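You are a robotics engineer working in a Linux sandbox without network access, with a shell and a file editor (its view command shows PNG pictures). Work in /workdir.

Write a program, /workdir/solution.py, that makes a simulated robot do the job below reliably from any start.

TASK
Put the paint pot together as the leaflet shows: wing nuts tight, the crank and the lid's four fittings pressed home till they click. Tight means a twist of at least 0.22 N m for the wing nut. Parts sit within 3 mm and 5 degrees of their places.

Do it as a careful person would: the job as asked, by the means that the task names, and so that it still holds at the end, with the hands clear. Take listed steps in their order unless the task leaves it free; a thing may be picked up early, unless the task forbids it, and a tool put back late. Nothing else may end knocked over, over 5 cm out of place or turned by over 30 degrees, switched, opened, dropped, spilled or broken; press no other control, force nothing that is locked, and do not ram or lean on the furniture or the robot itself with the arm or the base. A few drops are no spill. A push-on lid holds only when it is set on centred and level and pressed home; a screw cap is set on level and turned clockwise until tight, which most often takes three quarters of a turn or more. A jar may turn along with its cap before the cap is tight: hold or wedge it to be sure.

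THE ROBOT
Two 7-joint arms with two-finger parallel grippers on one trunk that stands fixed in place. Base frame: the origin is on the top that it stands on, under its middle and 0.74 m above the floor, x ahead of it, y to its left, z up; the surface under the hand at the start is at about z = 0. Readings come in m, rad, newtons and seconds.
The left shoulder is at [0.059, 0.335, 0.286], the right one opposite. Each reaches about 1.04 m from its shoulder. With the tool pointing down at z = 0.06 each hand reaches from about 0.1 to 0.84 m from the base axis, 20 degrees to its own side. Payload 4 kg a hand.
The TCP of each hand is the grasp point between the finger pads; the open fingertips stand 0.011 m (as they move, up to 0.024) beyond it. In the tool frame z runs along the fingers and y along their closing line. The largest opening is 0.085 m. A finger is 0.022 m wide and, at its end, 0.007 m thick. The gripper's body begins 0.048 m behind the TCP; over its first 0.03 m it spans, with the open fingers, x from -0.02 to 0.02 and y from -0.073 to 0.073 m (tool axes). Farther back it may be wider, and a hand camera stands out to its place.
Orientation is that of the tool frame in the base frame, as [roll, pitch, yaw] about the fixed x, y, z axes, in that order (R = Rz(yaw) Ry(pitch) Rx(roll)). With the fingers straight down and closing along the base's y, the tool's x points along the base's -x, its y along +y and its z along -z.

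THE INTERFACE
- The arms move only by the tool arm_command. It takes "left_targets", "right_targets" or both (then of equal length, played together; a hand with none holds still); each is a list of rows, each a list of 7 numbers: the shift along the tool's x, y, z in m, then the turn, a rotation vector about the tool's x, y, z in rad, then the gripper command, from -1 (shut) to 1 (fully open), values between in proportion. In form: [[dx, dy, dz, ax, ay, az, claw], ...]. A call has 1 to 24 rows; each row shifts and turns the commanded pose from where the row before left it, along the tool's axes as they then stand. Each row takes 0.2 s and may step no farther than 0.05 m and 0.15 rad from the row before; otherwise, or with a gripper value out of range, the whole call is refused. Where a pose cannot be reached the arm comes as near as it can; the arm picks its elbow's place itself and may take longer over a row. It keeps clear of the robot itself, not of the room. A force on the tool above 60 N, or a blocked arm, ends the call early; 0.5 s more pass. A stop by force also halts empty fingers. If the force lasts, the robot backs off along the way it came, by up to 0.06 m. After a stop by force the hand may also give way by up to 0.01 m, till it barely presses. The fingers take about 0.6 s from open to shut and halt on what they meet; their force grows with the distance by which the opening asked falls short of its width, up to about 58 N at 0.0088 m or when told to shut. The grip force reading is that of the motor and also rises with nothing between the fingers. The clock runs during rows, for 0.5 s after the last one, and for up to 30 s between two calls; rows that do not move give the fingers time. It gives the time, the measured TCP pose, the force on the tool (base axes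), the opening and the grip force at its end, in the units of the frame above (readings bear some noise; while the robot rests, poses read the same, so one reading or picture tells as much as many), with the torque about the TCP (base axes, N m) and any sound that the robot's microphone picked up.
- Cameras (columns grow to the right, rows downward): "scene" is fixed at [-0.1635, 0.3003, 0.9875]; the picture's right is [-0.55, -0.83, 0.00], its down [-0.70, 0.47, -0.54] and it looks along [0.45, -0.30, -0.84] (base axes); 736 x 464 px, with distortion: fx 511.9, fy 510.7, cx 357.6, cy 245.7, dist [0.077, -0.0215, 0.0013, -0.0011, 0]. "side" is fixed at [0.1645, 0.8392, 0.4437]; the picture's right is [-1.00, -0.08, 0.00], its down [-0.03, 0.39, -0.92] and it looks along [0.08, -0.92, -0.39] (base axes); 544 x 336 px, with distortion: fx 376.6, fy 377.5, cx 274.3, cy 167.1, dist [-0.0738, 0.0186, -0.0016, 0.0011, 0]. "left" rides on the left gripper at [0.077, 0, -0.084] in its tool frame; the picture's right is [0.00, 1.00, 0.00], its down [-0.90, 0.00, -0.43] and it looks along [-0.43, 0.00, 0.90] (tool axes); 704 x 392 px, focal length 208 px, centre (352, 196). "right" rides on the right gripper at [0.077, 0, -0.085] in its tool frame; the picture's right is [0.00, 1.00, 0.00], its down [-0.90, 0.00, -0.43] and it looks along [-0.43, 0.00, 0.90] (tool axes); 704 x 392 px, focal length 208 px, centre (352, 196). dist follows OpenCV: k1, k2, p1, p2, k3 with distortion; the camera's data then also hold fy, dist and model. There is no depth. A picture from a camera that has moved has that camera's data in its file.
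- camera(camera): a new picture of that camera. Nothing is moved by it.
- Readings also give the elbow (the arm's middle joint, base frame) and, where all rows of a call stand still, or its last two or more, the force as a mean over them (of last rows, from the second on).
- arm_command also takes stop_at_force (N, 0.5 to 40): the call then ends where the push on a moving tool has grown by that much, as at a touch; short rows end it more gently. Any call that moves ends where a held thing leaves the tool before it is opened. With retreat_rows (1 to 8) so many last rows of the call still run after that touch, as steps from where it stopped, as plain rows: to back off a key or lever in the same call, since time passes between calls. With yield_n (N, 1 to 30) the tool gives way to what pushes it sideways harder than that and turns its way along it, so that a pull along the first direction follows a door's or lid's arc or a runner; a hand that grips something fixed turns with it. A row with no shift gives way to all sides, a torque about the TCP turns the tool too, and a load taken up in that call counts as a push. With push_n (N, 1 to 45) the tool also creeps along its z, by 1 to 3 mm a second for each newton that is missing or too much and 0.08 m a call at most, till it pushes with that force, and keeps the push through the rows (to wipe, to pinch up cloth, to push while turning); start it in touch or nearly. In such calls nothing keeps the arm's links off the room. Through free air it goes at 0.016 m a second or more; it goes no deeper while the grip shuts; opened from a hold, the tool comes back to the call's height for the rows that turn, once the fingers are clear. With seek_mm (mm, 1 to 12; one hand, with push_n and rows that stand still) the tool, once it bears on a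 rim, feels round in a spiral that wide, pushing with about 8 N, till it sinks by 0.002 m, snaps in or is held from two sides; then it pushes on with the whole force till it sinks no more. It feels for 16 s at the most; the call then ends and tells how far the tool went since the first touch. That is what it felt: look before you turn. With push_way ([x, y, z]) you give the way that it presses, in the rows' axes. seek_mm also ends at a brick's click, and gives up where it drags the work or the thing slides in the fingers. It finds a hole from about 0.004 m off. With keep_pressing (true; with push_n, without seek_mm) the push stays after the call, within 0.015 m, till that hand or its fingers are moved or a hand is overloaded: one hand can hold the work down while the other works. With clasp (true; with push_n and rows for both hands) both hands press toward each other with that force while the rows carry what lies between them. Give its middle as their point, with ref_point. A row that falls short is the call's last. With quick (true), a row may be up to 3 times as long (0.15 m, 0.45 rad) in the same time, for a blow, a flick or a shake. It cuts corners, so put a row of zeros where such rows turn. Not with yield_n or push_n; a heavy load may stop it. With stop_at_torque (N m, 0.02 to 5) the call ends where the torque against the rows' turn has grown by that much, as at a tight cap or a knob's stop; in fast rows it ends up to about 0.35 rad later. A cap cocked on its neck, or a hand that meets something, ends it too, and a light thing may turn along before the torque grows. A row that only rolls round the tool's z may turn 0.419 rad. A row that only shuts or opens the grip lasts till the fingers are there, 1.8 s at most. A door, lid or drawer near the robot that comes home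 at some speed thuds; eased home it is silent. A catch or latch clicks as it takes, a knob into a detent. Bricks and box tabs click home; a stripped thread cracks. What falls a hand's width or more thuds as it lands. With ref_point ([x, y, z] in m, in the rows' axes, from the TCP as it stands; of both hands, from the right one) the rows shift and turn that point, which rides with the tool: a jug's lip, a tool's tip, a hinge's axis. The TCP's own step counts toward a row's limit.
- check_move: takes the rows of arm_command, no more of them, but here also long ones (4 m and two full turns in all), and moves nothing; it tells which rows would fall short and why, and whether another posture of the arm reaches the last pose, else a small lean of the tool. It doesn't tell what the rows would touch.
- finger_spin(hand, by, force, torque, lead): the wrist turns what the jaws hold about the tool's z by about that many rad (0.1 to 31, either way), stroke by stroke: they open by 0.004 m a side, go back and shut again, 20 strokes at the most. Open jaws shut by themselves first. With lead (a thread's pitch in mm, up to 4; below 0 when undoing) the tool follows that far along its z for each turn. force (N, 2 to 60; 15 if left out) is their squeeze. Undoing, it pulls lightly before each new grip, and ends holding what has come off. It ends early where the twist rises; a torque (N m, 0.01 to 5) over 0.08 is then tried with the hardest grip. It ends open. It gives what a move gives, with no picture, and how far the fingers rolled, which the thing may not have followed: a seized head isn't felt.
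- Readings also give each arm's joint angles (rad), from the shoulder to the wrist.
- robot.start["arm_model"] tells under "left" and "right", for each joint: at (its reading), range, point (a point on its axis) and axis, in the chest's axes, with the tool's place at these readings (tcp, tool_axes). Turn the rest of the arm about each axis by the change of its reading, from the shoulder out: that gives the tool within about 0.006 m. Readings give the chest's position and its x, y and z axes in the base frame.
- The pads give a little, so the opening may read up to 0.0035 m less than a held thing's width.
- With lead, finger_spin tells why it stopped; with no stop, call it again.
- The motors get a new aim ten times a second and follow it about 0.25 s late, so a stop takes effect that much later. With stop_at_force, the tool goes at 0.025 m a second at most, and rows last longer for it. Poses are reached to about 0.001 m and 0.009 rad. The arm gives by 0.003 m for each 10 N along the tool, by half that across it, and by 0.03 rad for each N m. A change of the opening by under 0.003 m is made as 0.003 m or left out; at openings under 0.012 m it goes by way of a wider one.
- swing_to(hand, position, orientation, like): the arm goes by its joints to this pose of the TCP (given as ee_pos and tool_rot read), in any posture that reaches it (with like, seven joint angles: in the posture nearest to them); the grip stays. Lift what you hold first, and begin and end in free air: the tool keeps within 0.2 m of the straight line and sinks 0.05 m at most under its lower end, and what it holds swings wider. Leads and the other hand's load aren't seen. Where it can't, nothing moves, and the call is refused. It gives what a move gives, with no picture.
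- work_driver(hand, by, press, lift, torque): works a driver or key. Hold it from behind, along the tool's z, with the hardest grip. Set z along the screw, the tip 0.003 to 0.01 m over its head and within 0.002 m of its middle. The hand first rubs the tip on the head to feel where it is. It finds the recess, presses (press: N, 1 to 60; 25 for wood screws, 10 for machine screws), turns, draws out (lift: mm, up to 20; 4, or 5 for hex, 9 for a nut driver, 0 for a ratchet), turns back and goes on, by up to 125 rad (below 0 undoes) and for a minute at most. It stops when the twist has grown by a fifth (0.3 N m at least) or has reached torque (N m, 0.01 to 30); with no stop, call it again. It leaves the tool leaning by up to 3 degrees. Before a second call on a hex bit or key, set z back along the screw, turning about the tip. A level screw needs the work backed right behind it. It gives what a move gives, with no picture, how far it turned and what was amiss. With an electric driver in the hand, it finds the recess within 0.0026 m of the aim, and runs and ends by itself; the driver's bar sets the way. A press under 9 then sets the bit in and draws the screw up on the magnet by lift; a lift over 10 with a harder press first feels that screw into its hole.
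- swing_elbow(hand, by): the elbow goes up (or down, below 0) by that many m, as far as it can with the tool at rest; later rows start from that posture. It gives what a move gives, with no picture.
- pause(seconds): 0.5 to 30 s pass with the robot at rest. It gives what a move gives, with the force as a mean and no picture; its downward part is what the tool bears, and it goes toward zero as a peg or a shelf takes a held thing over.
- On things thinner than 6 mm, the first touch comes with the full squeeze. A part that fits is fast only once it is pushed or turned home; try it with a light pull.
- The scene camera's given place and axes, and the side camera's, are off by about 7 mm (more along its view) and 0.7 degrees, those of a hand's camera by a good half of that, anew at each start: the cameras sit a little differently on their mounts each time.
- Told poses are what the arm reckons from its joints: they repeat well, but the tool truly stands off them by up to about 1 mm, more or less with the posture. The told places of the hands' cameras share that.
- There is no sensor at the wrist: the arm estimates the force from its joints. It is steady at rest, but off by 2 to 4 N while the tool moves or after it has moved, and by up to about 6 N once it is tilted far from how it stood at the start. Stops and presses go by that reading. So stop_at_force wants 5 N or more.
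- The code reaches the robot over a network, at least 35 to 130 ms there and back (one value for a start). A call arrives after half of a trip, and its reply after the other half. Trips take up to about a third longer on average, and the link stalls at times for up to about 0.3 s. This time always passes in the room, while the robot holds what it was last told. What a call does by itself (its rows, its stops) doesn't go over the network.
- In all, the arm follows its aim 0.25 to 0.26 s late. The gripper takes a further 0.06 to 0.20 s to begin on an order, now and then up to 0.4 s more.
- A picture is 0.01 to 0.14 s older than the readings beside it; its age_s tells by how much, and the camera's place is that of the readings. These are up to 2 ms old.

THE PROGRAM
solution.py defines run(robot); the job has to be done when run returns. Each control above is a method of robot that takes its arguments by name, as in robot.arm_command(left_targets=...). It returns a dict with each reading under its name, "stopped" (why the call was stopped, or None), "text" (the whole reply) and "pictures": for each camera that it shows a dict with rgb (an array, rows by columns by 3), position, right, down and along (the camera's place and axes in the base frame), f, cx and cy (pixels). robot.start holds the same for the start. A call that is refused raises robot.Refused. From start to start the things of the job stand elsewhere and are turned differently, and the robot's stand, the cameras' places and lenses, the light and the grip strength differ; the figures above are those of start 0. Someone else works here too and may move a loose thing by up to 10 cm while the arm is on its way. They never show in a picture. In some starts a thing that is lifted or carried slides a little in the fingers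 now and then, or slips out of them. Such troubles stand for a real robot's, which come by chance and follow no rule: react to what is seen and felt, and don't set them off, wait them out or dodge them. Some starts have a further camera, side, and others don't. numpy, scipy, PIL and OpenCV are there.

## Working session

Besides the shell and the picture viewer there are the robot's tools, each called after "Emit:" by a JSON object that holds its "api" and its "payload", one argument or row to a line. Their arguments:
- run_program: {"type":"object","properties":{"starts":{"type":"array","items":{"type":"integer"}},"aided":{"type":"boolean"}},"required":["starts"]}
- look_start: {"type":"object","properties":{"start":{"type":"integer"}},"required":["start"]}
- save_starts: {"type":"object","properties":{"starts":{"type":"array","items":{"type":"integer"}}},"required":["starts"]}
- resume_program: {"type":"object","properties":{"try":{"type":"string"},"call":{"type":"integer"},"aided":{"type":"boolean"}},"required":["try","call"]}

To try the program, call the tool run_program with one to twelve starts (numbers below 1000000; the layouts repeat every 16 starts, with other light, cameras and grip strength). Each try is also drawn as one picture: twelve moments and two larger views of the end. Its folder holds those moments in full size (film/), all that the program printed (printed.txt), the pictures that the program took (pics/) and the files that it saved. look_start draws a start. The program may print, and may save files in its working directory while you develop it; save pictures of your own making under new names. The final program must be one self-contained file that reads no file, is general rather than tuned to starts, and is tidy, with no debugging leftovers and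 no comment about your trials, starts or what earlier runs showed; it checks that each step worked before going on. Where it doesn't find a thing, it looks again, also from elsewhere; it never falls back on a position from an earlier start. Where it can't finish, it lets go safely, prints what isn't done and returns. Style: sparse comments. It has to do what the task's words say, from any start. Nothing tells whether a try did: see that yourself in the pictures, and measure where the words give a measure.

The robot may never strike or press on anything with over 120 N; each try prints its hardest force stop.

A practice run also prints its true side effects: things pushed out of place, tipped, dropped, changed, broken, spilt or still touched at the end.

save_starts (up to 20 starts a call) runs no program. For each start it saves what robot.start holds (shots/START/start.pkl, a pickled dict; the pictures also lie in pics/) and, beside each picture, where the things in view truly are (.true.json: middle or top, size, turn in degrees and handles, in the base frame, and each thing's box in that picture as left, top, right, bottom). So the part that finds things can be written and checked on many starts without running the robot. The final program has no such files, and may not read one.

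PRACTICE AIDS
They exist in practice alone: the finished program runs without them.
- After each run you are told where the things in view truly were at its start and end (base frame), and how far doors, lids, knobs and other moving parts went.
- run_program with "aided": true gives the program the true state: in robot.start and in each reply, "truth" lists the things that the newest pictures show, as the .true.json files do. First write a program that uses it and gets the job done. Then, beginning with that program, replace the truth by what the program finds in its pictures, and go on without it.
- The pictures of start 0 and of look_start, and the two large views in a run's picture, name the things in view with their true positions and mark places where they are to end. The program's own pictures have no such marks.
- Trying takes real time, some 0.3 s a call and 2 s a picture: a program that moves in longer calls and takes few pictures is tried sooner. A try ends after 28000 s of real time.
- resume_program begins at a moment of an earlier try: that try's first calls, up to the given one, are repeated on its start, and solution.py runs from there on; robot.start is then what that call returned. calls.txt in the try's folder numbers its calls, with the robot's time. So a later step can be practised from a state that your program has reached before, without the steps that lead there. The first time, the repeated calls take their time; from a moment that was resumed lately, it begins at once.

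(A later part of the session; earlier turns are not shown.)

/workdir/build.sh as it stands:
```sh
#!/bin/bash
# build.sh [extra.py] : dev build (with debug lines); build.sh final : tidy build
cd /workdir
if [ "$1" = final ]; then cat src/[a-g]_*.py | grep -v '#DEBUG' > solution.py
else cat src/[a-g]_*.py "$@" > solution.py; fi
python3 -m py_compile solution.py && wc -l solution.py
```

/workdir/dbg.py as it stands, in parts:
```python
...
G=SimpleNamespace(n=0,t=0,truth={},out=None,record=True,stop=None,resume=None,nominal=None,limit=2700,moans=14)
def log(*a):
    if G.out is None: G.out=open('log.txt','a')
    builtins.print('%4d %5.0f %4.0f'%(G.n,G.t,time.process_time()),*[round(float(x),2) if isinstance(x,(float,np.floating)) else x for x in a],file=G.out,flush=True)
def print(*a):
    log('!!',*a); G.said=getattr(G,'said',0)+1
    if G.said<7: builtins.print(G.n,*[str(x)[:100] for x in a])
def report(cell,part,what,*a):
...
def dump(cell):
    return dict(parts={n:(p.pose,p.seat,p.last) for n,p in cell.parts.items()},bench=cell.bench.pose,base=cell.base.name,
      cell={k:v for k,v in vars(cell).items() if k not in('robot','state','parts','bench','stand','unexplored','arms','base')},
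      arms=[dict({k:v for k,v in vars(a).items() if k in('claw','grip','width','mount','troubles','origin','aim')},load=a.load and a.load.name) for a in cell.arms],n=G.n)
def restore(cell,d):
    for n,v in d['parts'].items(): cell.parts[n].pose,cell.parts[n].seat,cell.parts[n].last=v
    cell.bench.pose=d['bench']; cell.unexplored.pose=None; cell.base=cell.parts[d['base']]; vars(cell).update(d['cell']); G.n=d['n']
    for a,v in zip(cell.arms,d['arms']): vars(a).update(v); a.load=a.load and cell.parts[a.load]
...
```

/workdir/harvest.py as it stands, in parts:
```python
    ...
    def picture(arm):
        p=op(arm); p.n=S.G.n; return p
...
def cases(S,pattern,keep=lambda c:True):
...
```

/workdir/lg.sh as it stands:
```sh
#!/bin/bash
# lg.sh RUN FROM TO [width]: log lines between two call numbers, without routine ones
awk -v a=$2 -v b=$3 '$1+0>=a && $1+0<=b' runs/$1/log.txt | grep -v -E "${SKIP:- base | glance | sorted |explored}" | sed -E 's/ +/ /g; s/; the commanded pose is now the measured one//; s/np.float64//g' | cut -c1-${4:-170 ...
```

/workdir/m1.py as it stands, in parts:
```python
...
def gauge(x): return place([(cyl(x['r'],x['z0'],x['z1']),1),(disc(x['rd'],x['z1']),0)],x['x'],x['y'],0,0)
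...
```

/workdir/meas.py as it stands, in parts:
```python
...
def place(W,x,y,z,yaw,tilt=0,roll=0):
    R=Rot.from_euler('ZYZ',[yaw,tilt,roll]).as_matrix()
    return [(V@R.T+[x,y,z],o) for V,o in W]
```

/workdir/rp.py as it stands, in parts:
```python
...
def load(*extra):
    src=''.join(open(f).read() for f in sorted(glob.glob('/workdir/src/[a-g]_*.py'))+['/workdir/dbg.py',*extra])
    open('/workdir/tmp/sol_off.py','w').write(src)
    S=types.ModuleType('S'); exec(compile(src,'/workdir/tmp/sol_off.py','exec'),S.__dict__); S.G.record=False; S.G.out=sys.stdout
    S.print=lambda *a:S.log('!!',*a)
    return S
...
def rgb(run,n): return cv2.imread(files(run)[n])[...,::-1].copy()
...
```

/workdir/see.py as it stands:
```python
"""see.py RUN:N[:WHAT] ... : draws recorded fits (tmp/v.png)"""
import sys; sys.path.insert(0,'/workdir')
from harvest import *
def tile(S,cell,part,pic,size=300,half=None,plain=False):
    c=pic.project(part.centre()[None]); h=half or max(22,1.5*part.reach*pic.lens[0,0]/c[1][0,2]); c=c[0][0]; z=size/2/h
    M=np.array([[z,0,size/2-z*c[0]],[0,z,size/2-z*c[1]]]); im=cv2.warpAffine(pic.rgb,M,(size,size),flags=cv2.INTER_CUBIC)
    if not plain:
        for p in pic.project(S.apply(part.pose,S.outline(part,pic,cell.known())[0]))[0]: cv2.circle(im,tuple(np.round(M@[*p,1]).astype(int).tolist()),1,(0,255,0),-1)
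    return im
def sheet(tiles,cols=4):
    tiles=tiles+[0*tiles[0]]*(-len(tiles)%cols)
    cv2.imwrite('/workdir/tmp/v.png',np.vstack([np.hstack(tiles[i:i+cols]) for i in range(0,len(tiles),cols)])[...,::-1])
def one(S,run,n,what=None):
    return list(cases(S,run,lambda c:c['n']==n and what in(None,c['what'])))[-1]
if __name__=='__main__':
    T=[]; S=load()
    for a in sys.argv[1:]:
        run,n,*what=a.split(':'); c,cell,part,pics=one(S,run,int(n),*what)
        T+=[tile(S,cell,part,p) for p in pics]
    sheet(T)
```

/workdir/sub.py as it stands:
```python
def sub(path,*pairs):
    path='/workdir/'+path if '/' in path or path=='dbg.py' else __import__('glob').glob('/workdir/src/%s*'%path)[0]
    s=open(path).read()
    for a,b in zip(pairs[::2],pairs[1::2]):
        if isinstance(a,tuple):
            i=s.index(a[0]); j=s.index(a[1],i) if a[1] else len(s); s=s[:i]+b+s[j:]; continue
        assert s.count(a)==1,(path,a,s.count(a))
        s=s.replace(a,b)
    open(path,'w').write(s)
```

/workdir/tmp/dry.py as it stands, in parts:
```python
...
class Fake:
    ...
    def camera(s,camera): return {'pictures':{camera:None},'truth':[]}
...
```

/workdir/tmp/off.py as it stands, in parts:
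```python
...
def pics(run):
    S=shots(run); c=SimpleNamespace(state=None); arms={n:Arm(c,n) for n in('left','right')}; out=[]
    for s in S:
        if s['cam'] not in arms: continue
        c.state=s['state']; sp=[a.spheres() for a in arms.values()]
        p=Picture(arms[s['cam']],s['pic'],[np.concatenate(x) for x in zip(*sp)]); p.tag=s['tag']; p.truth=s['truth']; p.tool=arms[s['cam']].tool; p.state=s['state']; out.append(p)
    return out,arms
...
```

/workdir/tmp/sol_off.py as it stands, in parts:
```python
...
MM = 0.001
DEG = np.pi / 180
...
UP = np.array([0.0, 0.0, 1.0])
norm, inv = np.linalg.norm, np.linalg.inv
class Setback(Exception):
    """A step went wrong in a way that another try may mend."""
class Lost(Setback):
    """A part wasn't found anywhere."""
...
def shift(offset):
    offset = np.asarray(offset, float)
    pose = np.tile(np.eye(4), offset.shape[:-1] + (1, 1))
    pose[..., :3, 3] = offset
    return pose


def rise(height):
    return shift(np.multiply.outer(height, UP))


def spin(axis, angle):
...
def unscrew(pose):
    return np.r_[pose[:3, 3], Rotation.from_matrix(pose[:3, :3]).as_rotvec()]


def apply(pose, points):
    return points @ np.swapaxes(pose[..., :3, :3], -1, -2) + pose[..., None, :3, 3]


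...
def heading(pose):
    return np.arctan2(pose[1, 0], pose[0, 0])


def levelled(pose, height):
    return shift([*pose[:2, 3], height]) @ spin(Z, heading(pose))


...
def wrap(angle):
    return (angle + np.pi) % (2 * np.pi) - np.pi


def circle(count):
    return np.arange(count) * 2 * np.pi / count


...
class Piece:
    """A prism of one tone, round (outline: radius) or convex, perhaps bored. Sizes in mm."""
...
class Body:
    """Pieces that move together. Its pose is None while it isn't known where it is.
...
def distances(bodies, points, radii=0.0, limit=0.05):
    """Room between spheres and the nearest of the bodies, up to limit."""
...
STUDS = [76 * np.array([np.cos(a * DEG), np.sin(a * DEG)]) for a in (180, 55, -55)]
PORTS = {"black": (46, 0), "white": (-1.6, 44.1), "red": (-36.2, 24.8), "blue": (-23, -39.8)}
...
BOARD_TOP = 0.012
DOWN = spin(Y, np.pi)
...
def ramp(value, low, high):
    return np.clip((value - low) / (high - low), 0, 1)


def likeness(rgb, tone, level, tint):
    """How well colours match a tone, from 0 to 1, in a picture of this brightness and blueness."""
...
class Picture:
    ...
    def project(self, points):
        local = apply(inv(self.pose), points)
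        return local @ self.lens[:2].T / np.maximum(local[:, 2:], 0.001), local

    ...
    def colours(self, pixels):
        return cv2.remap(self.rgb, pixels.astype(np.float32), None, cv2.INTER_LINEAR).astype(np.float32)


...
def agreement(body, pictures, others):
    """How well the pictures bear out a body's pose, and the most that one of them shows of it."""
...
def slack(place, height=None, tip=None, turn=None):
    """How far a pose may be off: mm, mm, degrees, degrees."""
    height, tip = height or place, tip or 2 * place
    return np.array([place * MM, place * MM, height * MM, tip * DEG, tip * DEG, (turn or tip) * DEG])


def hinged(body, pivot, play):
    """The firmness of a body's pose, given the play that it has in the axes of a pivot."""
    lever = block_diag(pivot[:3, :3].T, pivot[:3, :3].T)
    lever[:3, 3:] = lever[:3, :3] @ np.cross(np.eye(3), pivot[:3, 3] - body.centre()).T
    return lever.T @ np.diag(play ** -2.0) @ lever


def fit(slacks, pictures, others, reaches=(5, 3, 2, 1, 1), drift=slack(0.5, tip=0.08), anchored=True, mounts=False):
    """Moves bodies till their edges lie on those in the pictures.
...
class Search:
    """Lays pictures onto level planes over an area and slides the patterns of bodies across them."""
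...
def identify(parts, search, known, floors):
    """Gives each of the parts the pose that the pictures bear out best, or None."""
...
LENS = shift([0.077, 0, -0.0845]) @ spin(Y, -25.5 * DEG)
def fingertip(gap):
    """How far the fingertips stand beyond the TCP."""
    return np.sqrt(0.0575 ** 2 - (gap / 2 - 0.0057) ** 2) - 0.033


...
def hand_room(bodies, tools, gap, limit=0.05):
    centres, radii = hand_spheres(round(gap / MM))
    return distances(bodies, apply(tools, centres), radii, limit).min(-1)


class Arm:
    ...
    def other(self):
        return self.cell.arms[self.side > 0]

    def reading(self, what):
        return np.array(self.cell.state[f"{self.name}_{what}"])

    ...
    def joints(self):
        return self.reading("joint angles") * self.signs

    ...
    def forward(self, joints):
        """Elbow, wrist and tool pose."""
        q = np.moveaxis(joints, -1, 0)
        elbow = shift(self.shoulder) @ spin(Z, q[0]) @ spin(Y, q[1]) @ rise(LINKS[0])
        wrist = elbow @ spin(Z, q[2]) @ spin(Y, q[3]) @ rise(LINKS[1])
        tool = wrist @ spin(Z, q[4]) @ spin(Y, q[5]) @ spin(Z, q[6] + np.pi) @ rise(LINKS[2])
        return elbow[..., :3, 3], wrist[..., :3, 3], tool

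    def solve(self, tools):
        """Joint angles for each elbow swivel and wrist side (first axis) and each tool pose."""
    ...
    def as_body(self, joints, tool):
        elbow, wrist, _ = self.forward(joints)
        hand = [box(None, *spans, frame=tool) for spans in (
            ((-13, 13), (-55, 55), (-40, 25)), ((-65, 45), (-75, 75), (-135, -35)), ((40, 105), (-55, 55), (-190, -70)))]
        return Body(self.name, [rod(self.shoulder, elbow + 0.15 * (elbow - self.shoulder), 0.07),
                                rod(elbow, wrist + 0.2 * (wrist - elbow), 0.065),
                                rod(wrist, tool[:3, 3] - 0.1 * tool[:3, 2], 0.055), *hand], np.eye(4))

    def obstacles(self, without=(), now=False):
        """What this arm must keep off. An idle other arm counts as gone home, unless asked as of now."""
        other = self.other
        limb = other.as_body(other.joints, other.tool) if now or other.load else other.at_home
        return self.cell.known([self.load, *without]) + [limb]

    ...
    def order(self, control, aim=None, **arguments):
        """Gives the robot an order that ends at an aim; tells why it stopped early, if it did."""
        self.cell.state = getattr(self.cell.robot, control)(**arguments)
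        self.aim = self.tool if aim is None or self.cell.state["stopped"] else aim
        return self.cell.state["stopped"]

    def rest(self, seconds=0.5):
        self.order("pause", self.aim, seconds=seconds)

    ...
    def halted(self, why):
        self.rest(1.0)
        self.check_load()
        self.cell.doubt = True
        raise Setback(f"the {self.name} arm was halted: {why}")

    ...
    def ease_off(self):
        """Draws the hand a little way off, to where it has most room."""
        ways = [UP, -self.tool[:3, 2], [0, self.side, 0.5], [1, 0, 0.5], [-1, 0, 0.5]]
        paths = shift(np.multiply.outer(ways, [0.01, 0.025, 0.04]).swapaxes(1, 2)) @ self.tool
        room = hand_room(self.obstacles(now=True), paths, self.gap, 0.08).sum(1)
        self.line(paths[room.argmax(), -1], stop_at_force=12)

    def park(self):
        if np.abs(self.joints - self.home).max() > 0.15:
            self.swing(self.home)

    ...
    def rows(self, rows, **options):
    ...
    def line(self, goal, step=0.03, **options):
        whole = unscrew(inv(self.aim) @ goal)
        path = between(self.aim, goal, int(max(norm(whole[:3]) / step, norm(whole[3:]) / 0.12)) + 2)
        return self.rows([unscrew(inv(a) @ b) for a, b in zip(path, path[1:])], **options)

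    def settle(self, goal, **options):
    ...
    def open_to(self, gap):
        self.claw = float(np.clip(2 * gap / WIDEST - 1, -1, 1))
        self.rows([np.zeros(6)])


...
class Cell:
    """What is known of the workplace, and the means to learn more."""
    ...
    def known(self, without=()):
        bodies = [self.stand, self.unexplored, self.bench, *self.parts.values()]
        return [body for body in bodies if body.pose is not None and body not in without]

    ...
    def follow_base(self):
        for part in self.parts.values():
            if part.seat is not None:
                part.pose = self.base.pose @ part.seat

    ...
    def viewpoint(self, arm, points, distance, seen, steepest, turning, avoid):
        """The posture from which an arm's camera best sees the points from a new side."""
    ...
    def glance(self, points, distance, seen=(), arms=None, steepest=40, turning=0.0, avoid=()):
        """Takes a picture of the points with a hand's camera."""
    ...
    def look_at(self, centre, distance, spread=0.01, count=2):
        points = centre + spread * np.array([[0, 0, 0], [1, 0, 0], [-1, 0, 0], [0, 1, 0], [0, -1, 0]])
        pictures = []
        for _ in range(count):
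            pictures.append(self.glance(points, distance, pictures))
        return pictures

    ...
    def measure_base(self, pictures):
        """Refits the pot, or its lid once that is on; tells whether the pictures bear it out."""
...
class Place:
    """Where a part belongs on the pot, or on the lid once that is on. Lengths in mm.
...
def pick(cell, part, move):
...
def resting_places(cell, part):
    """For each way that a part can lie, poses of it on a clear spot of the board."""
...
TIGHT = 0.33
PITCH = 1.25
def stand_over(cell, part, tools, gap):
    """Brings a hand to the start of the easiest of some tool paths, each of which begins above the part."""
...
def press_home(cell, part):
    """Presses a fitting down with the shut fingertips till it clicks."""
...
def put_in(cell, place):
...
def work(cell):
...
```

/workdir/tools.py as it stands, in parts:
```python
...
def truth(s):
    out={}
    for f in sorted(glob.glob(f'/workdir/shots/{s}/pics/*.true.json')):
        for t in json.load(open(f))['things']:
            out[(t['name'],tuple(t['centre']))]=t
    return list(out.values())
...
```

View /workdir/tmp/v.png

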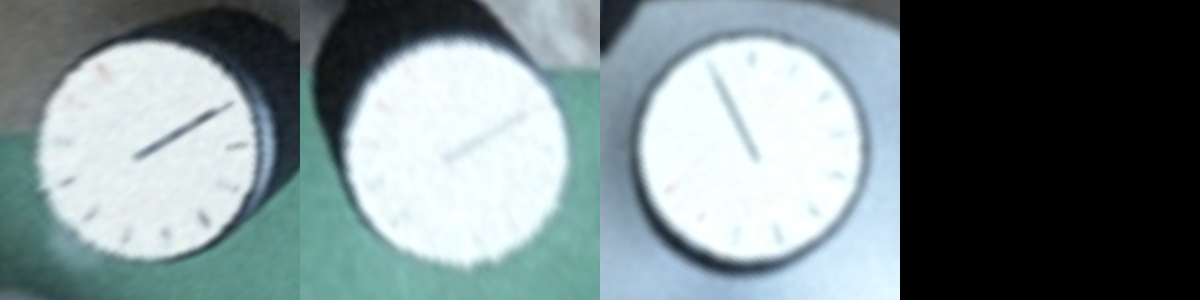

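```bash
cd /workdir && cp -r src bak/src_ctx6a && python3 - <<'EOF'
from sub import sub
sub('a_geo','''class Lost(Setback):
    """A part wasn't found anywhere."""
''','''class Lost(Setback):
    """A part wasn't found anywhere."""


class NoWay(Setback):
    """An arm found no free way to a posture."""
''')
sub('d_arm',
'''        self.troubles = 0
''','''        self.troubles, self.barred = 0, []
''',
'''        resting = shift([0.38, 0.36 * self.side, 0.33]) @ spin(Z, self.side * np.pi / 2) @ DOWN
        self.home = self.solve(resting[None])[0, 0]
        self.at_home = self.as_body(self.home, resting)
''','''        resting = shift([0.36, 0.4 * self.side, 0.46]) @ DOWN
        self.home = self.solve(resting[None])[0, 0]
        links = self.as_body(self.home, resting).pieces[:3]
        self.at_home = Body(name, links + [Piece(None, 110, -190, 25, frame=resting)], np.eye(4))
''',
'''        usable = np.argwhere((spare > 0.12) & (jumps < 0.7))
''','''        for barred in self.barred:
            spare[np.abs(joints[:, :, 0] - barred)[..., :5].max(2) < 0.45] = 0
        usable = np.argwhere((spare > 0.12) & (jumps < 0.7))
''',
('    def swing(self, goal):','    def ease_off('),
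'''    def leg(self, goal, splits=3):
        """Swings straight to a posture, in shorter legs if the robot refuses a long one."""
        tool = self.forward(goal)[2]
        try:
            stopped = self.order("swing_to", tool, hand=self.name, position=tool[:3, 3].tolist(),
                                 orientation=Rotation.from_matrix(tool[:3, :3]).as_euler("xyz").tolist(),
                                 like=(goal * self.signs).tolist())
        except self.cell.robot.Refused:
            log("REFUSED", splits)  #DEBUG
            return splits > 0 and self.leg((self.joints + goal) / 2, splits - 1) and self.leg(goal, splits - 1)
        if stopped:
            self.halted(stopped)
        return True

    def swing(self, goal):
        """Goes through free air to a posture."""
        for easings_left in (2, 1, 0):
            route = self.route(goal)
            if route and all(map(self.leg, route)):
                return
            if not easings_left or self.room(self.obstacles(now=True), self.joints[None])[0] > 0.045:
                break
            self.ease_off()
        self.barred.append(goal)
        log("no way", self.name, self.joints, goal)  #DEBUG
        raise NoWay(f"no free way for the {self.name} arm")

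''',
('    def park(self):','    def rows('),
'''    def park(self):
        if np.abs(self.joints - self.home)[:6].max() > 0.15:
            self.swing(np.r_[self.home[:6], self.joints[6]])

    def travel(self, posture):
        try:
            if not self.other.load:
                self.other.park()
        except NoWay:
            self.park()
            self.other.park()
        self.swing(posture.joints)

''')
sub('e_cell',
('    def glance(self','    def look_at('),
'''    def glance(self, points, distance, seen=(), arms=None, steepest=40, turning=0.0, avoid=()):
        """Takes a picture of the points with a hand's camera."""
        for _ in range(5):
            best = None
            for farther, arm in product((0, 0.03, 0.07, 0.12, 0.2), arms or self.arms):
                if best is None or best.cost > 4.5 + 12 * farther + turning or best.farther == farther:
                    view = self.viewpoint(arm, points, distance + farther, seen, steepest, turning, list(avoid))
                    if view and (best is None or view.cost + 12 * farther < best.cost):
                        best, best.cost, best.farther = view, view.cost + 12 * farther, farther
            if best is None:
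                break
            with suppress(NoWay):
                best.arm.travel(best)
                best.arm.rest()
                log("glance", best.arm.name, "cost %.1f" % best.cost, "dist %.2f" % norm((best.arm.tool @ LENS)[:3, 3] - points.mean(0)))  #DEBUG
                return best.arm.picture()
        raise Setback("no view of the place")

''',
'''        base.pose = levelled(earlier, earlier[2, 3])
        fit({base: slack(2, 1, 0.4, 1)}''','''        base.pose = levelled(earlier, BASE_HEIGHTS[base.kind])
        fit({base: slack(2, 0.3, 0.3, 1)}''',
'''                floor = [earlier[2, 3]]
                identify([self.base], Search(pictures, earlier[:2, 3] - 0.2, earlier[:2, 3] + 0.2, [self.bench]), [], floor)
''','''                search = Search(pictures, earlier[:2, 3] - 0.2, earlier[:2, 3] + 0.2, [self.bench])
                identify([self.base], search, [], [BASE_HEIGHTS[self.base.kind]])
''',
'''FLOORS = 0.0, BOARD_TOP
''','''FLOORS = 0.0, BOARD_TOP
BASE_HEIGHTS = {"pot": BOARD_TOP, "lid": BOARD_TOP + 0.106}
''')
sub('a_geo','from functools import','from contextlib import suppress\nfrom functools import')
sub('c_vis',
'def fit_between_pads(part, pads, pictures, others, random):','def fit_between_pads(part, pads, pictures, others, random, margin):',
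'''agreement(part, pictures, others)[0] + 0.05
''','''agreement(part, pictures, others)[0] + margin
''',
('def best_turn(','    log("turn"'),
'''def bearing(picture, pose, lines, shade):
    """The turn about a pose's z at which one of some lines of points shows the most of a shade."""
    turns = circle(360)
    pixels = picture.project(apply(pose @ spin(Z, turns), lines.reshape(-1, 3)).reshape(-1, 3))[0]
    shades = shade(picture.colours(pixels.reshape(360, -1, 2))).reshape(360, len(lines), -1)
    scores = gaussian_filter1d(shades.mean(2).max(1), 2, mode="wrap")
    log("bearing %.0f peak %.2f median %.2f" % (np.degrees(turns[scores.argmax()]), scores.max(), np.median(scores)))  #DEBUG
    return wrap(turns[scores.argmax()])


def turn_of_wings(nut, picture):
    wings = np.array([list(product((-16, -14, -12, 12, 14, 16), (-1.5, 0, 1.5), (12, 16, 20)))]) * MM
    return wrap(2 * bearing(picture, nut.pose, wings, lambda rgb: likeness(rgb, "brass", *picture.light))) / 2


def turn_of_needle(gauge, picture):
    lines = np.array([[(x, y, 40) for x in range(3, 15)] for y in np.arange(-1.5, 1.6, 0.3)]) * MM
    return bearing(picture, gauge.pose, lines, lambda rgb: -rgb.mean(-1))


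def best_turn(body, pose, turns, pictures, others):
    """The pose, turned about its own z, that suits the pictures best."""
    scores = []
    for body.pose in pose @ spin(Z, turns):
        scores.append(agreement(body, pictures, others)[0])
''')
sub('a_geo','from scipy.spatial','from scipy.ndimage import gaussian_filter1d\nfrom scipy.spatial')
sub('f_hand',
'''    origin = SimpleNamespace(seats=arm.origin[None], costs=0.0, hover=0.08, early=0.003)
    for stop in [origin] * (part.reach > 0.055) + list(resting_places(cell, part)):
''','''    stops = list(resting_places(cell, part))
    if part.reach > 0.055:
        stops.insert(0, SimpleNamespace(seats=arm.origin[None], costs=0.0, hover=0.08, early=0.003))
    for stop in stops:
''',
'''def fetch(cell, part, place, may_relay):''','''def shove(cell, part):
    """Pushes a part a little way into the open with the shut fingertips."""
    others, skin, centre = cell.known([part]), apply(part.pose, part.skin), part.centre()
    disc = np.array([(r * np.cos(a), r * np.sin(a), z) for r in (0.02, 0.04) for a in circle(12) for z in (0, 0.03)])
    paths, costs = [], []
    for angle, height, flip in product(circle(12), (0.003, 0.015, 0.025), (-np.pi / 2, np.pi / 2)):
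        way = spin(Z, angle)[:3, 0]
        slid = skin + np.outer([0.005, 0.015, 0.03], way)[:, None] + 0.002 * UP
        if height < skin[:, 2].max() - 0.002 and distances(others, slid).min() > 0:
            behind = centre * [1, 1, 0] + way * (((skin - centre) @ way).min() - 0.012) + (height + fingertip(0)) * UP
            paths.append(shift(behind + np.array([0.09 * UP, 0.03 * UP, 0 * UP, 0.02 * way, 0.035 * way]))
                         @ spin(Z, angle + flip) @ DOWN)
            costs.append(20 * (distances(others, centre + 0.03 * way + disc) < 0.002).mean() + 50 * height)
    if not paths:
        raise Setback(f"no grasp reaches the {part.name}")
    posture = stand_over(cell, part, np.array(paths), 0, np.array(costs))
    log("shove", part.name, posture.path[2, :3, 3], posture.path[4, :3, 3])  #DEBUG
    if not posture.arm.line(posture.path[2], stop_at_force=8):
        posture.arm.line(posture.path[4], stop_at_force=8)
    pushed = posture.arm.tool[:3, 3] - posture.path[2, :3, 3]
    part.pose = shift(0.8 * pushed * [1, 1, 0]) @ part.pose
    posture.arm.line(shift(0.09 * UP - 0.3 * pushed * [1, 1, 0]) @ posture.arm.tool)


def fetch(cell, part, place, may_relay):''',
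'''    if move is None:
        raise Setback(f"no grasp reaches the {part.name}")
    return pick(cell, part, move)''','''    return pick(cell, part, move) if move else shove(cell, part)''',
'''def measure_load(cell, arm):''','''def measure_load(cell, arm, wary=False):''',
'''        fit_between_pads(part, pads, pictures, known, cell.random)
''','''        fit_between_pads(part, pads, pictures, known, cell.random, 0.04 if wary or part.reach > 0.055 else 0.12)
''',
'0.16 + part.reach, [arm.picture()]','0.13 + part.reach, [arm.picture()]',
'''def aim(cell, arm, pose_on_base):''','''def aim(cell, arm, pose_on_base, wary=False):''',
'''            return
        measure_load(cell, arm)
''','''            return
        measure_load(cell, arm, wary)
''',
'''rise(place.entry + 0.005) @ entry)''','''rise(place.entry + 0.005) @ entry, wary=attempt == 2)''',
'''        if above >= enough and attempt:''','''        if above >= enough:''',
'''    searches = 0
''','''    searches = 0
    for arm in cell.arms:
        arm.barred.clear()
''',
'''def close_on(''','''def stand_over(cell, part, paths, gap, costs=0.0):
    """Brings a hand to the start of the easiest of some tool paths, each of which begins above the part."""
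    for _ in range(3):
        postures = []
        for arm in cell.arms:
            room = hand_room(arm.obstacles([part]), paths, gap, 0.01).min(1)
            free = np.flatnonzero(room > 0.001)
            if len(free):
                postures.append(arm.posture(paths[free], (costs + 60 * (0.01 - room))[free], haste=0.3))
        for posture in sorted(filter(None, postures), key=lambda posture: posture.cost)[:1]:
            with suppress(NoWay):
                posture.arm.travel(posture)
                posture.arm.open_to(gap)
                posture.arm.settle(posture.path[0])
                return posture
    raise Setback(f"no hand reaches the {part.name}")


def close_on(''')
sub('g_job',('def stand_over(','def press_home('),
'''def set_heading(cell, part, turn, sunk=0.0):
    """Notes that a part on the lid has turned, and perhaps sunk."""
    part.seat = rise(-sunk) @ part.seat @ spin(Z, turn)
    cell.follow_base()


def read_heading(cell, part, picture):
    """Finds how a part on the lid is turned; tells by how much that differs from what was thought."""
    if not cell.measure_base([picture]):
        raise Setback("the pot isn't where it was")
    if part.kind == "crank":
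        earlier = part.pose
        fit({part: hinged(part, earlier, slack(0.7, 1, 0.2, 10))}, [picture], cell.known(), (8, 5, 3, 2, 1))
        turn = heading(inv(earlier) @ part.pose)
    else:
        turn = (turn_of_wings if part.kind == "nut" else turn_of_needle)(part, picture)
    set_heading(cell, part, turn)
    report(cell, part, "wings", np.degrees(turn), "heading %.0f" % np.degrees(heading(part.pose)), [t["yaw"] for t in G.truth.get(part.kind, [])])  #DEBUG
    return turn


def hover_over(cell, part, sweep):
    """Brings open fingers over a part on the lid and looks at it; gives the arm and the pose round the part.

    Sweep tells how far the hand must then be free to turn clockwise.
    """
    depth, width, yaws = FROM_ABOVE[part.kind]
    for _ in range(4):
        starts = part.pose @ spin(Z, yaws) @ rise(depth + fingertip(width)) @ DOWN
        turning = spin(Z, np.linspace(0, sweep(part), 8))
        paths = np.array([[rise(0.05) @ start, *start @ turning] for start in starts])
        posture, planned = stand_over(cell, part, paths, width + 0.01), part.pose
        if abs(read_heading(cell, part, posture.arm.picture())) < 0.2:
            return posture.arm, part.pose @ inv(planned) @ posture.path[1]
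    raise Setback(f"the {part.name} isn't seen well")


def go_round(arm, part, goal):
    arm.settle(rise(0.015) @ goal)
    arm.line(goal, stop_at_force=8)
    if norm(arm.tool[:3, 3] - goal[:3, 3]) > 0.003:
        arm.line(rise(0.05) @ goal)
        raise Setback(f"the fingers didn't get round the {part.name}")
    arm.settle(goal)


def turn_nut(cell, nut, turns):
    """Turns a nut down its stud till it has made so many turns in all, or is tight."""
    arm, goal = hover_over(cell, nut, lambda _: np.pi + 0.3)
    go_round(arm, nut, goal)
    while True:
        stopped = arm.order("finger_spin", hand=arm.name, by=2 * np.pi, force=20, torque=TIGHT, lead=PITCH / MM)
        rolled = float(cell.state["text"].split("fingers rolled:")[1].split()[0])
        log("spin", nut.name, rolled, stopped, "dz %.1f" % ((arm.tool[2, 3] - goal[2, 3]) / MM), arm.reading("force"))  #DEBUG
        sunk = min(rolled / (2 * np.pi) * PITCH, nut.seat[2, 3] - NUT_DOWN)
        set_heading(cell, nut, -rolled, sunk)
        nut.turns += rolled / (2 * np.pi)
        nut.tight = "torque asked for" in (stopped or "")
        if stopped or nut.turns > turns - 0.5:
            break
        goal = rise(-sunk) @ goal
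        arm.rows([[0, 0, 0, 0, 0, unscrew(inv(arm.aim) @ goal @ spin(Z, np.pi / 2))[5] / 8 - np.pi / 16]] * 8)
        arm.settle(goal)
    arm.line(rise(0.05) @ arm.tool)
    if stopped and not nut.tight:
        raise Setback(f"turning the {nut.name} was stopped: {stopped}")
    return rolled


def tighten_nuts(cell):
    """Tightens the nuts in turn, till none of them goes much farther."""
    nuts = [cell.parts[f"nut {number}"] for number in (1, 2, 3)]
    settled = 0
    for nut in nuts * 6:
        rolled = persist(cell, turn_nut, nut, nut.turns + 1)
        settled = 0 if not nut.tight else settled + 1 if rolled < 0.15 else 1
        if settled == len(nuts):
            return
    raise Setback("the wing nuts didn't come tight")


def point(cell, part, wanted):
    """Turns a part that sits loosely on the lid till it points the way that the leaflet shows."""
    def excess(_):
        return wrap(heading(part.seat) - wanted)

    width = FROM_ABOVE[part.kind][1]
    for _ in range(4):
        arm, goal = hover_over(cell, part, excess)
        turn = excess(part)
        if abs(turn) < 2 * DEG:
            return
        go_round(arm, part, goal)
        arm.open_to(width - 0.004)
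        arm.line(goal @ spin(Z, turn), stop_at_force=15)
        set_heading(cell, part, heading(inv(goal @ DOWN) @ arm.tool @ DOWN))
        arm.open_to(width + 0.01)
        arm.line(rise(0.05) @ arm.tool)
    raise Setback(f"the {part.name} doesn't point the right way")


''',
'''PITCH = 1.25
''','''PITCH = 1.25 * MM
NUT_DOWN = 9.5 * MM
FROM_ABOVE = {"nut": (0.0115, 0.037, [np.pi / 2, -np.pi / 2]), "gauge": (0.028, 0.04, circle(12)),
              "crank": (0.006, 0.02, [0, np.pi])}
''',
('def assemble(cell):','def work('),
'''def put_on_nut(cell, place):
    persist(cell, turn_nut, put_in(cell, place), 5)


def put_in_fitting(cell, place):
    part = put_in(cell, place)
    if place.turn is not None:
        persist(cell, point, part, place.turn * DEG)
    persist(cell, press_home, part)


def leaflet():
    """The steps in their order, each as a name and what to do."""
    def steps(action, *places):
        return [(place.name, partial(action, place=place)) for place in places]

    return [
        *steps(put_in, Place("liner", (0, 0, 8), 92, early=6), Place("stirrer", (0, 0, 12), 93),
               Place("gasket", (0, 0, 100), 10, early=6, hover=90), Place("lid", (0, 0, 106), 60)),
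        *steps(put_in, *(Place(f"washer {k}", (*stud, 6), 20, early=3) for k, stud in enumerate(STUDS, 1))),
        *steps(put_on_nut, *(Place(f"nut {k}", (*stud, 17), 9) for k, stud in enumerate(STUDS, 1))),
        ("tightening the wing nuts", tighten_nuts),
        *steps(put_in_fitting, Place("tube", (*PORTS["white"], -74), 90), Place("coupler", (*PORTS["blue"], 4), 12),
               Place("valve", (*PORTS["red"], 4), 12), Place("gauge", (*PORTS["black"], 4), 12, turn=135),
               Place("crank", (0, 0, 47.5), 12.5, turn=-90))]


''',
'''    steps = assemble(cell)
''','''    steps = leaflet()
''',
'''            action, place = steps[cell.done]
            action(place)
''','''            steps[cell.done][1](cell)
''',
"place.name for _, place in steps","name for name, _ in steps",
'''def persist(cell, action, *arguments):
''','''def persist(cell, action, *arguments):
    for arm in cell.arms:
        arm.barred.clear()
''')
sub('a_geo','import lru_cache, reduce','import lru_cache, partial, reduce')
sub('b_mod','''        self.seat = self.last = None
''','''        self.seat = self.last = None
        self.turns, self.tight = 0.0, False
''')
sub('f_hand','''        costs = 0.0 if self.turn is None else''','''        costs = 0.0 if self.turn is None or cell.parts[self.name].round else''')
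EOF
python3 - <<'EOF'
s=open('/workdir/dbg.py').read()
s=s.replace("n:(p.pose,p.seat,p.last) for","n:(p.pose,p.seat,p.last,p.turns,p.tight) for").replace("cell.parts[n].pose,cell.parts[n].seat,cell.parts[n].last=v","p=cell.parts[n]; p.pose,p.seat,p.last,p.turns,p.tight=(*v,0.0,False)[:5]").replace("'origin','aim')","'origin','aim','barred')")
open('/workdir/dbg.py','w').write(s)
EOF
cat > tmp/t.py <<'EOF'
import sys; sys.path.insert(0,'/workdir')
from harvest import *
S=load(); S.log=lambda *a:0
E=[]
for c,cell,part,P in cases(S,'026_start*',lambda c:c['what']=='wings'):
    t=S.turn_of_wings(part,P[0]); T=min(c['truth']['nut'],key=lambda t:np.linalg.norm(part.centre()-t['centre']))
    E.append(round((np.degrees(S.heading(part.pose)+t)-T['yaw']+90)%180-90))
print(E)
for c,cell,part,P in cases(S,'026_start5',lambda c:c['name']=='gauge'):
    print(c['what'],[round((np.degrees(S.heading(part.pose)+S.turn_of_needle(part,p))-c['truth']['gauge'][0]['yaw']+135+180)%360-180) for p in P])
cell=S.Cell(types.SimpleNamespace(start=c['state'])); print([a.home for a in cell.arms])
EOF
python3 tmp/t.py
```

```text
[-1, -1, 0, 0, 0, -2, -1, -1, -3, 2, -3, 1, -2, 2, -2, 3, 0, 1, -1, -4, 0, -4, 0, 1, 0, -1, -5, 0, -4, 2, 1, 1, -1, 1, -2, 1, -1, 0, 0, -71, -5, 1, -4, -2, -2, -3, 2, -4, 1, -4, 2, -3, -3, -4, -4, -3, 0, 0, -2, 0, -1, -1, 0, 0, 2, 0, 1, 0, 2, 1, 1, 0, 1, -1, 0, 0, -3, 1]
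confirm [0, 0]
hover [0]
held [-70, 1]
held [-1, 1]
sits [47, 1]
[array([ 0.2292,  0.0002,  0.    ,  1.3698, -0.    ,  1.7716, -2.9124]), array([-0.2292,  0.0002, -0.    ,  1.3698,  0.    ,  1.7716,  2.9124])]
```

```bash
cd /workdir && python3 - <<'EOF'
from sub import sub
sub('g_job','''        arm.rows([[0, 0, 0, 0, 0, unscrew(inv(arm.aim) @ goal @ spin(Z, np.pi / 2))[5] / 8 - np.pi / 16]] * 8)
''','''        arm.rows([[0, 0, 0, 0, 0, (roll - arm.joints[6]) / 9]] * 9)
''','''    go_round(arm, nut, goal)
    while True:''','''    go_round(arm, nut, goal)
    roll = arm.joints[6]
    while True:''')
sub('d_arm','[0.36, 0.4 * self.side, 0.46]','[0.38, 0.4 * self.side, 0.46]')
EOF
cat > tmp/t.py <<'EOF'
import sys; sys.path.insert(0,'/workdir')
from see import *
S=load(); S.log=lambda *a:0
for i,(c,cell,part,P) in enumerate(cases(S,'026_start*',lambda c:c['what']=='wings')):
    if i==39:
        print(c['run'],c['n'],part.centre(),c['truth']['nut'],np.degrees(S.heading(part.pose)+S.turn_of_wings(part,P[0]))); break
EOF
python3 tmp/t.py
cat > tmp/opt.py <<'EOF'
G.stop=None
def experiment(cell):
    work(cell)
    if cell.done>=11:
        nut=cell.parts['nut 1']
        for torque,by in ((0.22,-0.3),(0.33,1.5),(0.45,1.5),(0.6,1.5),(0.8,1.5),(1.1,1.5)):
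            arm,goal=hover_over(cell,nut,lambda _:np.pi+0.3); go_round(arm,nut,goal)
            st=arm.order("finger_spin",hand=arm.name,by=by,force=20,torque=torque,lead=1.25*np.sign(by))
            log('LADDER',torque,by,[l for l in cell.state['text'].split('\n') if not l.startswith(('left_','right_','chest','t:'))])
            arm.line(rise(0.05)@arm.tool)
        hover_over(cell,nut,lambda _:1)
EOF
./build.sh dbg.py tmp/opt.py
```

```text
/workdir/runs/026_start2 452 [ 0.2946 -0.0462  0.1462] [{'name': 'wing nut', 'centre': [0.294, -0.045, 0.146], 'size': [0.037, 0.016, 0.022], 'yaw': -15.0, 'tilt': 0, 'foot_top_z': [0.135, 0.157]}, {'name': 'wing nut', 'centre': [0.234, -0.06, 0.02], 'size': [0.037, 0.016, 0.022], 'yaw': -168.0, 'tilt': 90, 'foot_top_z': [0.007, 0.033]}, {'name': 'wing nut', 'centre': [0.266, 0.255, 0.02], 'size': [0.037, 0.016, 0.022], 'yaw': -92.0, 'tilt': 90, 'foot_top_z': [0.007, 0.033]}] -86.11401075999319
2145 solution.py
```

```bash
cd /workdir && python3 - <<'EOF'
from see import *
S=load(); c,cell,part,pics=one(S,'026_start2',452,'wings'); sheet([tile(S,cell,part,pics[0],half=45),tile(S,cell,part,pics[0],half=150,plain=True)],2)
EOF
./lg.sh 026_start2 440 470 | cut -c1-130
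```

```text
 440 762 107 lowered nut 1 above -0.0 [-2. -0.2 0.9] True
 446 765 108 sits nut 1 [ 0.294 -0.045 0.146] 0.66 err [0.2 0.3 0.1] tilt 1/0
 446 765 108 holds nut 1 aside 1.3 high 0.4 lean 1.0
 446 765 108 == CHECK run_down nut 1 0
 452 778 108 turn nut 1 -6 max 0.58 median 0.42
 452 778 108 wings nut 1 [ 0.295 -0.046 0.146] 0.54 err [ 0.6 -1.2 0.2] tilt 0/0
 457 786 108 stroke 1 gap 0.04 [-0.04 -0.14 0.15] [-3.4 4.1 2.1] None
 462 795 108 stroke 2 gap 0.04 [ 0.1 -0.16 0.2 ] [-6. 4.6 0.2] None
 467 805 108 stroke 3 gap 0.04 [-0.11 -0.18 0.18] [-4.4 4.1 0.3] None
```

View /workdir/tmp/v.png

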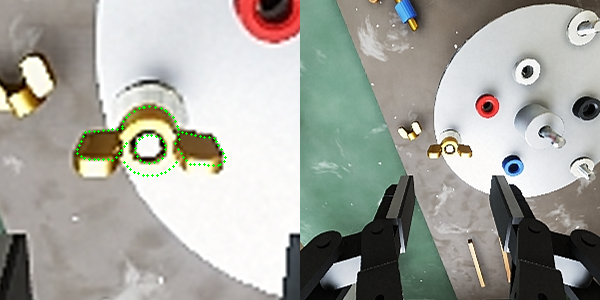

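```bash
cd /workdir && python3 - <<'EOF'
from sub import sub
sub('c_vis',('def turn_of_wings(','def turn_of_needle('),'''def turn_of_wings(nut, picture):
    def warmth(rgb):
        return ramp((rgb[..., :2].min(-1) - rgb[..., 2]) / (rgb.max(-1) + 15), 0.1, 0.3)

    wings = np.array([list(product((-17, -15, -13, 13, 15, 17), (-1.5, 0, 1.5), (10, 14, 18)))]) * MM
    return wrap(2 * bearing(picture, nut.pose, wings, warmth)) / 2


''')
EOF
cat > tmp/t.py <<'EOF'
import sys; sys.path.insert(0,'/workdir')
from harvest import *
S=load(); L=[]; S.log=lambda *a:L.append(a[0].split())
E=[]
for c,cell,part,P in cases(S,'026_start*',lambda c:c['what']=='wings'):
    t=S.turn_of_wings(part,P[0]); T=min(c['truth']['nut'],key=lambda t:np.linalg.norm(part.centre()-t['centre']))
    E.append(round((np.degrees(S.heading(part.pose)+t)-T['yaw']+90)%180-90))
print(E); print(np.sort([float(l[3]) for l in L])[:10],np.sort([float(l[5]) for l in L])[-10:])
EOF
python3 tmp/t.py; ./build.sh dbg.py tmp/opt.py
```

```text
[-3, -1, -3, 0, -3, -1, 1, -3, -1, -3, -1, -2, -1, -2, -2, -1, -2, 0, -3, -1, 1, -1, 2, 0, 2, -4, 1, -1, 0, 3, -1, 1, -3, 0, -3, 0, -4, 0, -3, -4, 2, 1, 2, -2, -3, 2, 1, 4, 0, 5, 2, 4, -4, -4, 2, -5, 2, -2, -2, 0, -1, -1, -1, -1, 2, -1, 1, -2, 1, -2, -1, 0, -2, -4, -3, -2, -3, -3]
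[0.54 0.67 0.71 0.72 0.73 0.74 0.75 0.75 0.76 0.76] [0.1  0.1  0.1  0.1  0.1  0.1  0.12 0.13 0.14 0.19]
2148 solution.py
```

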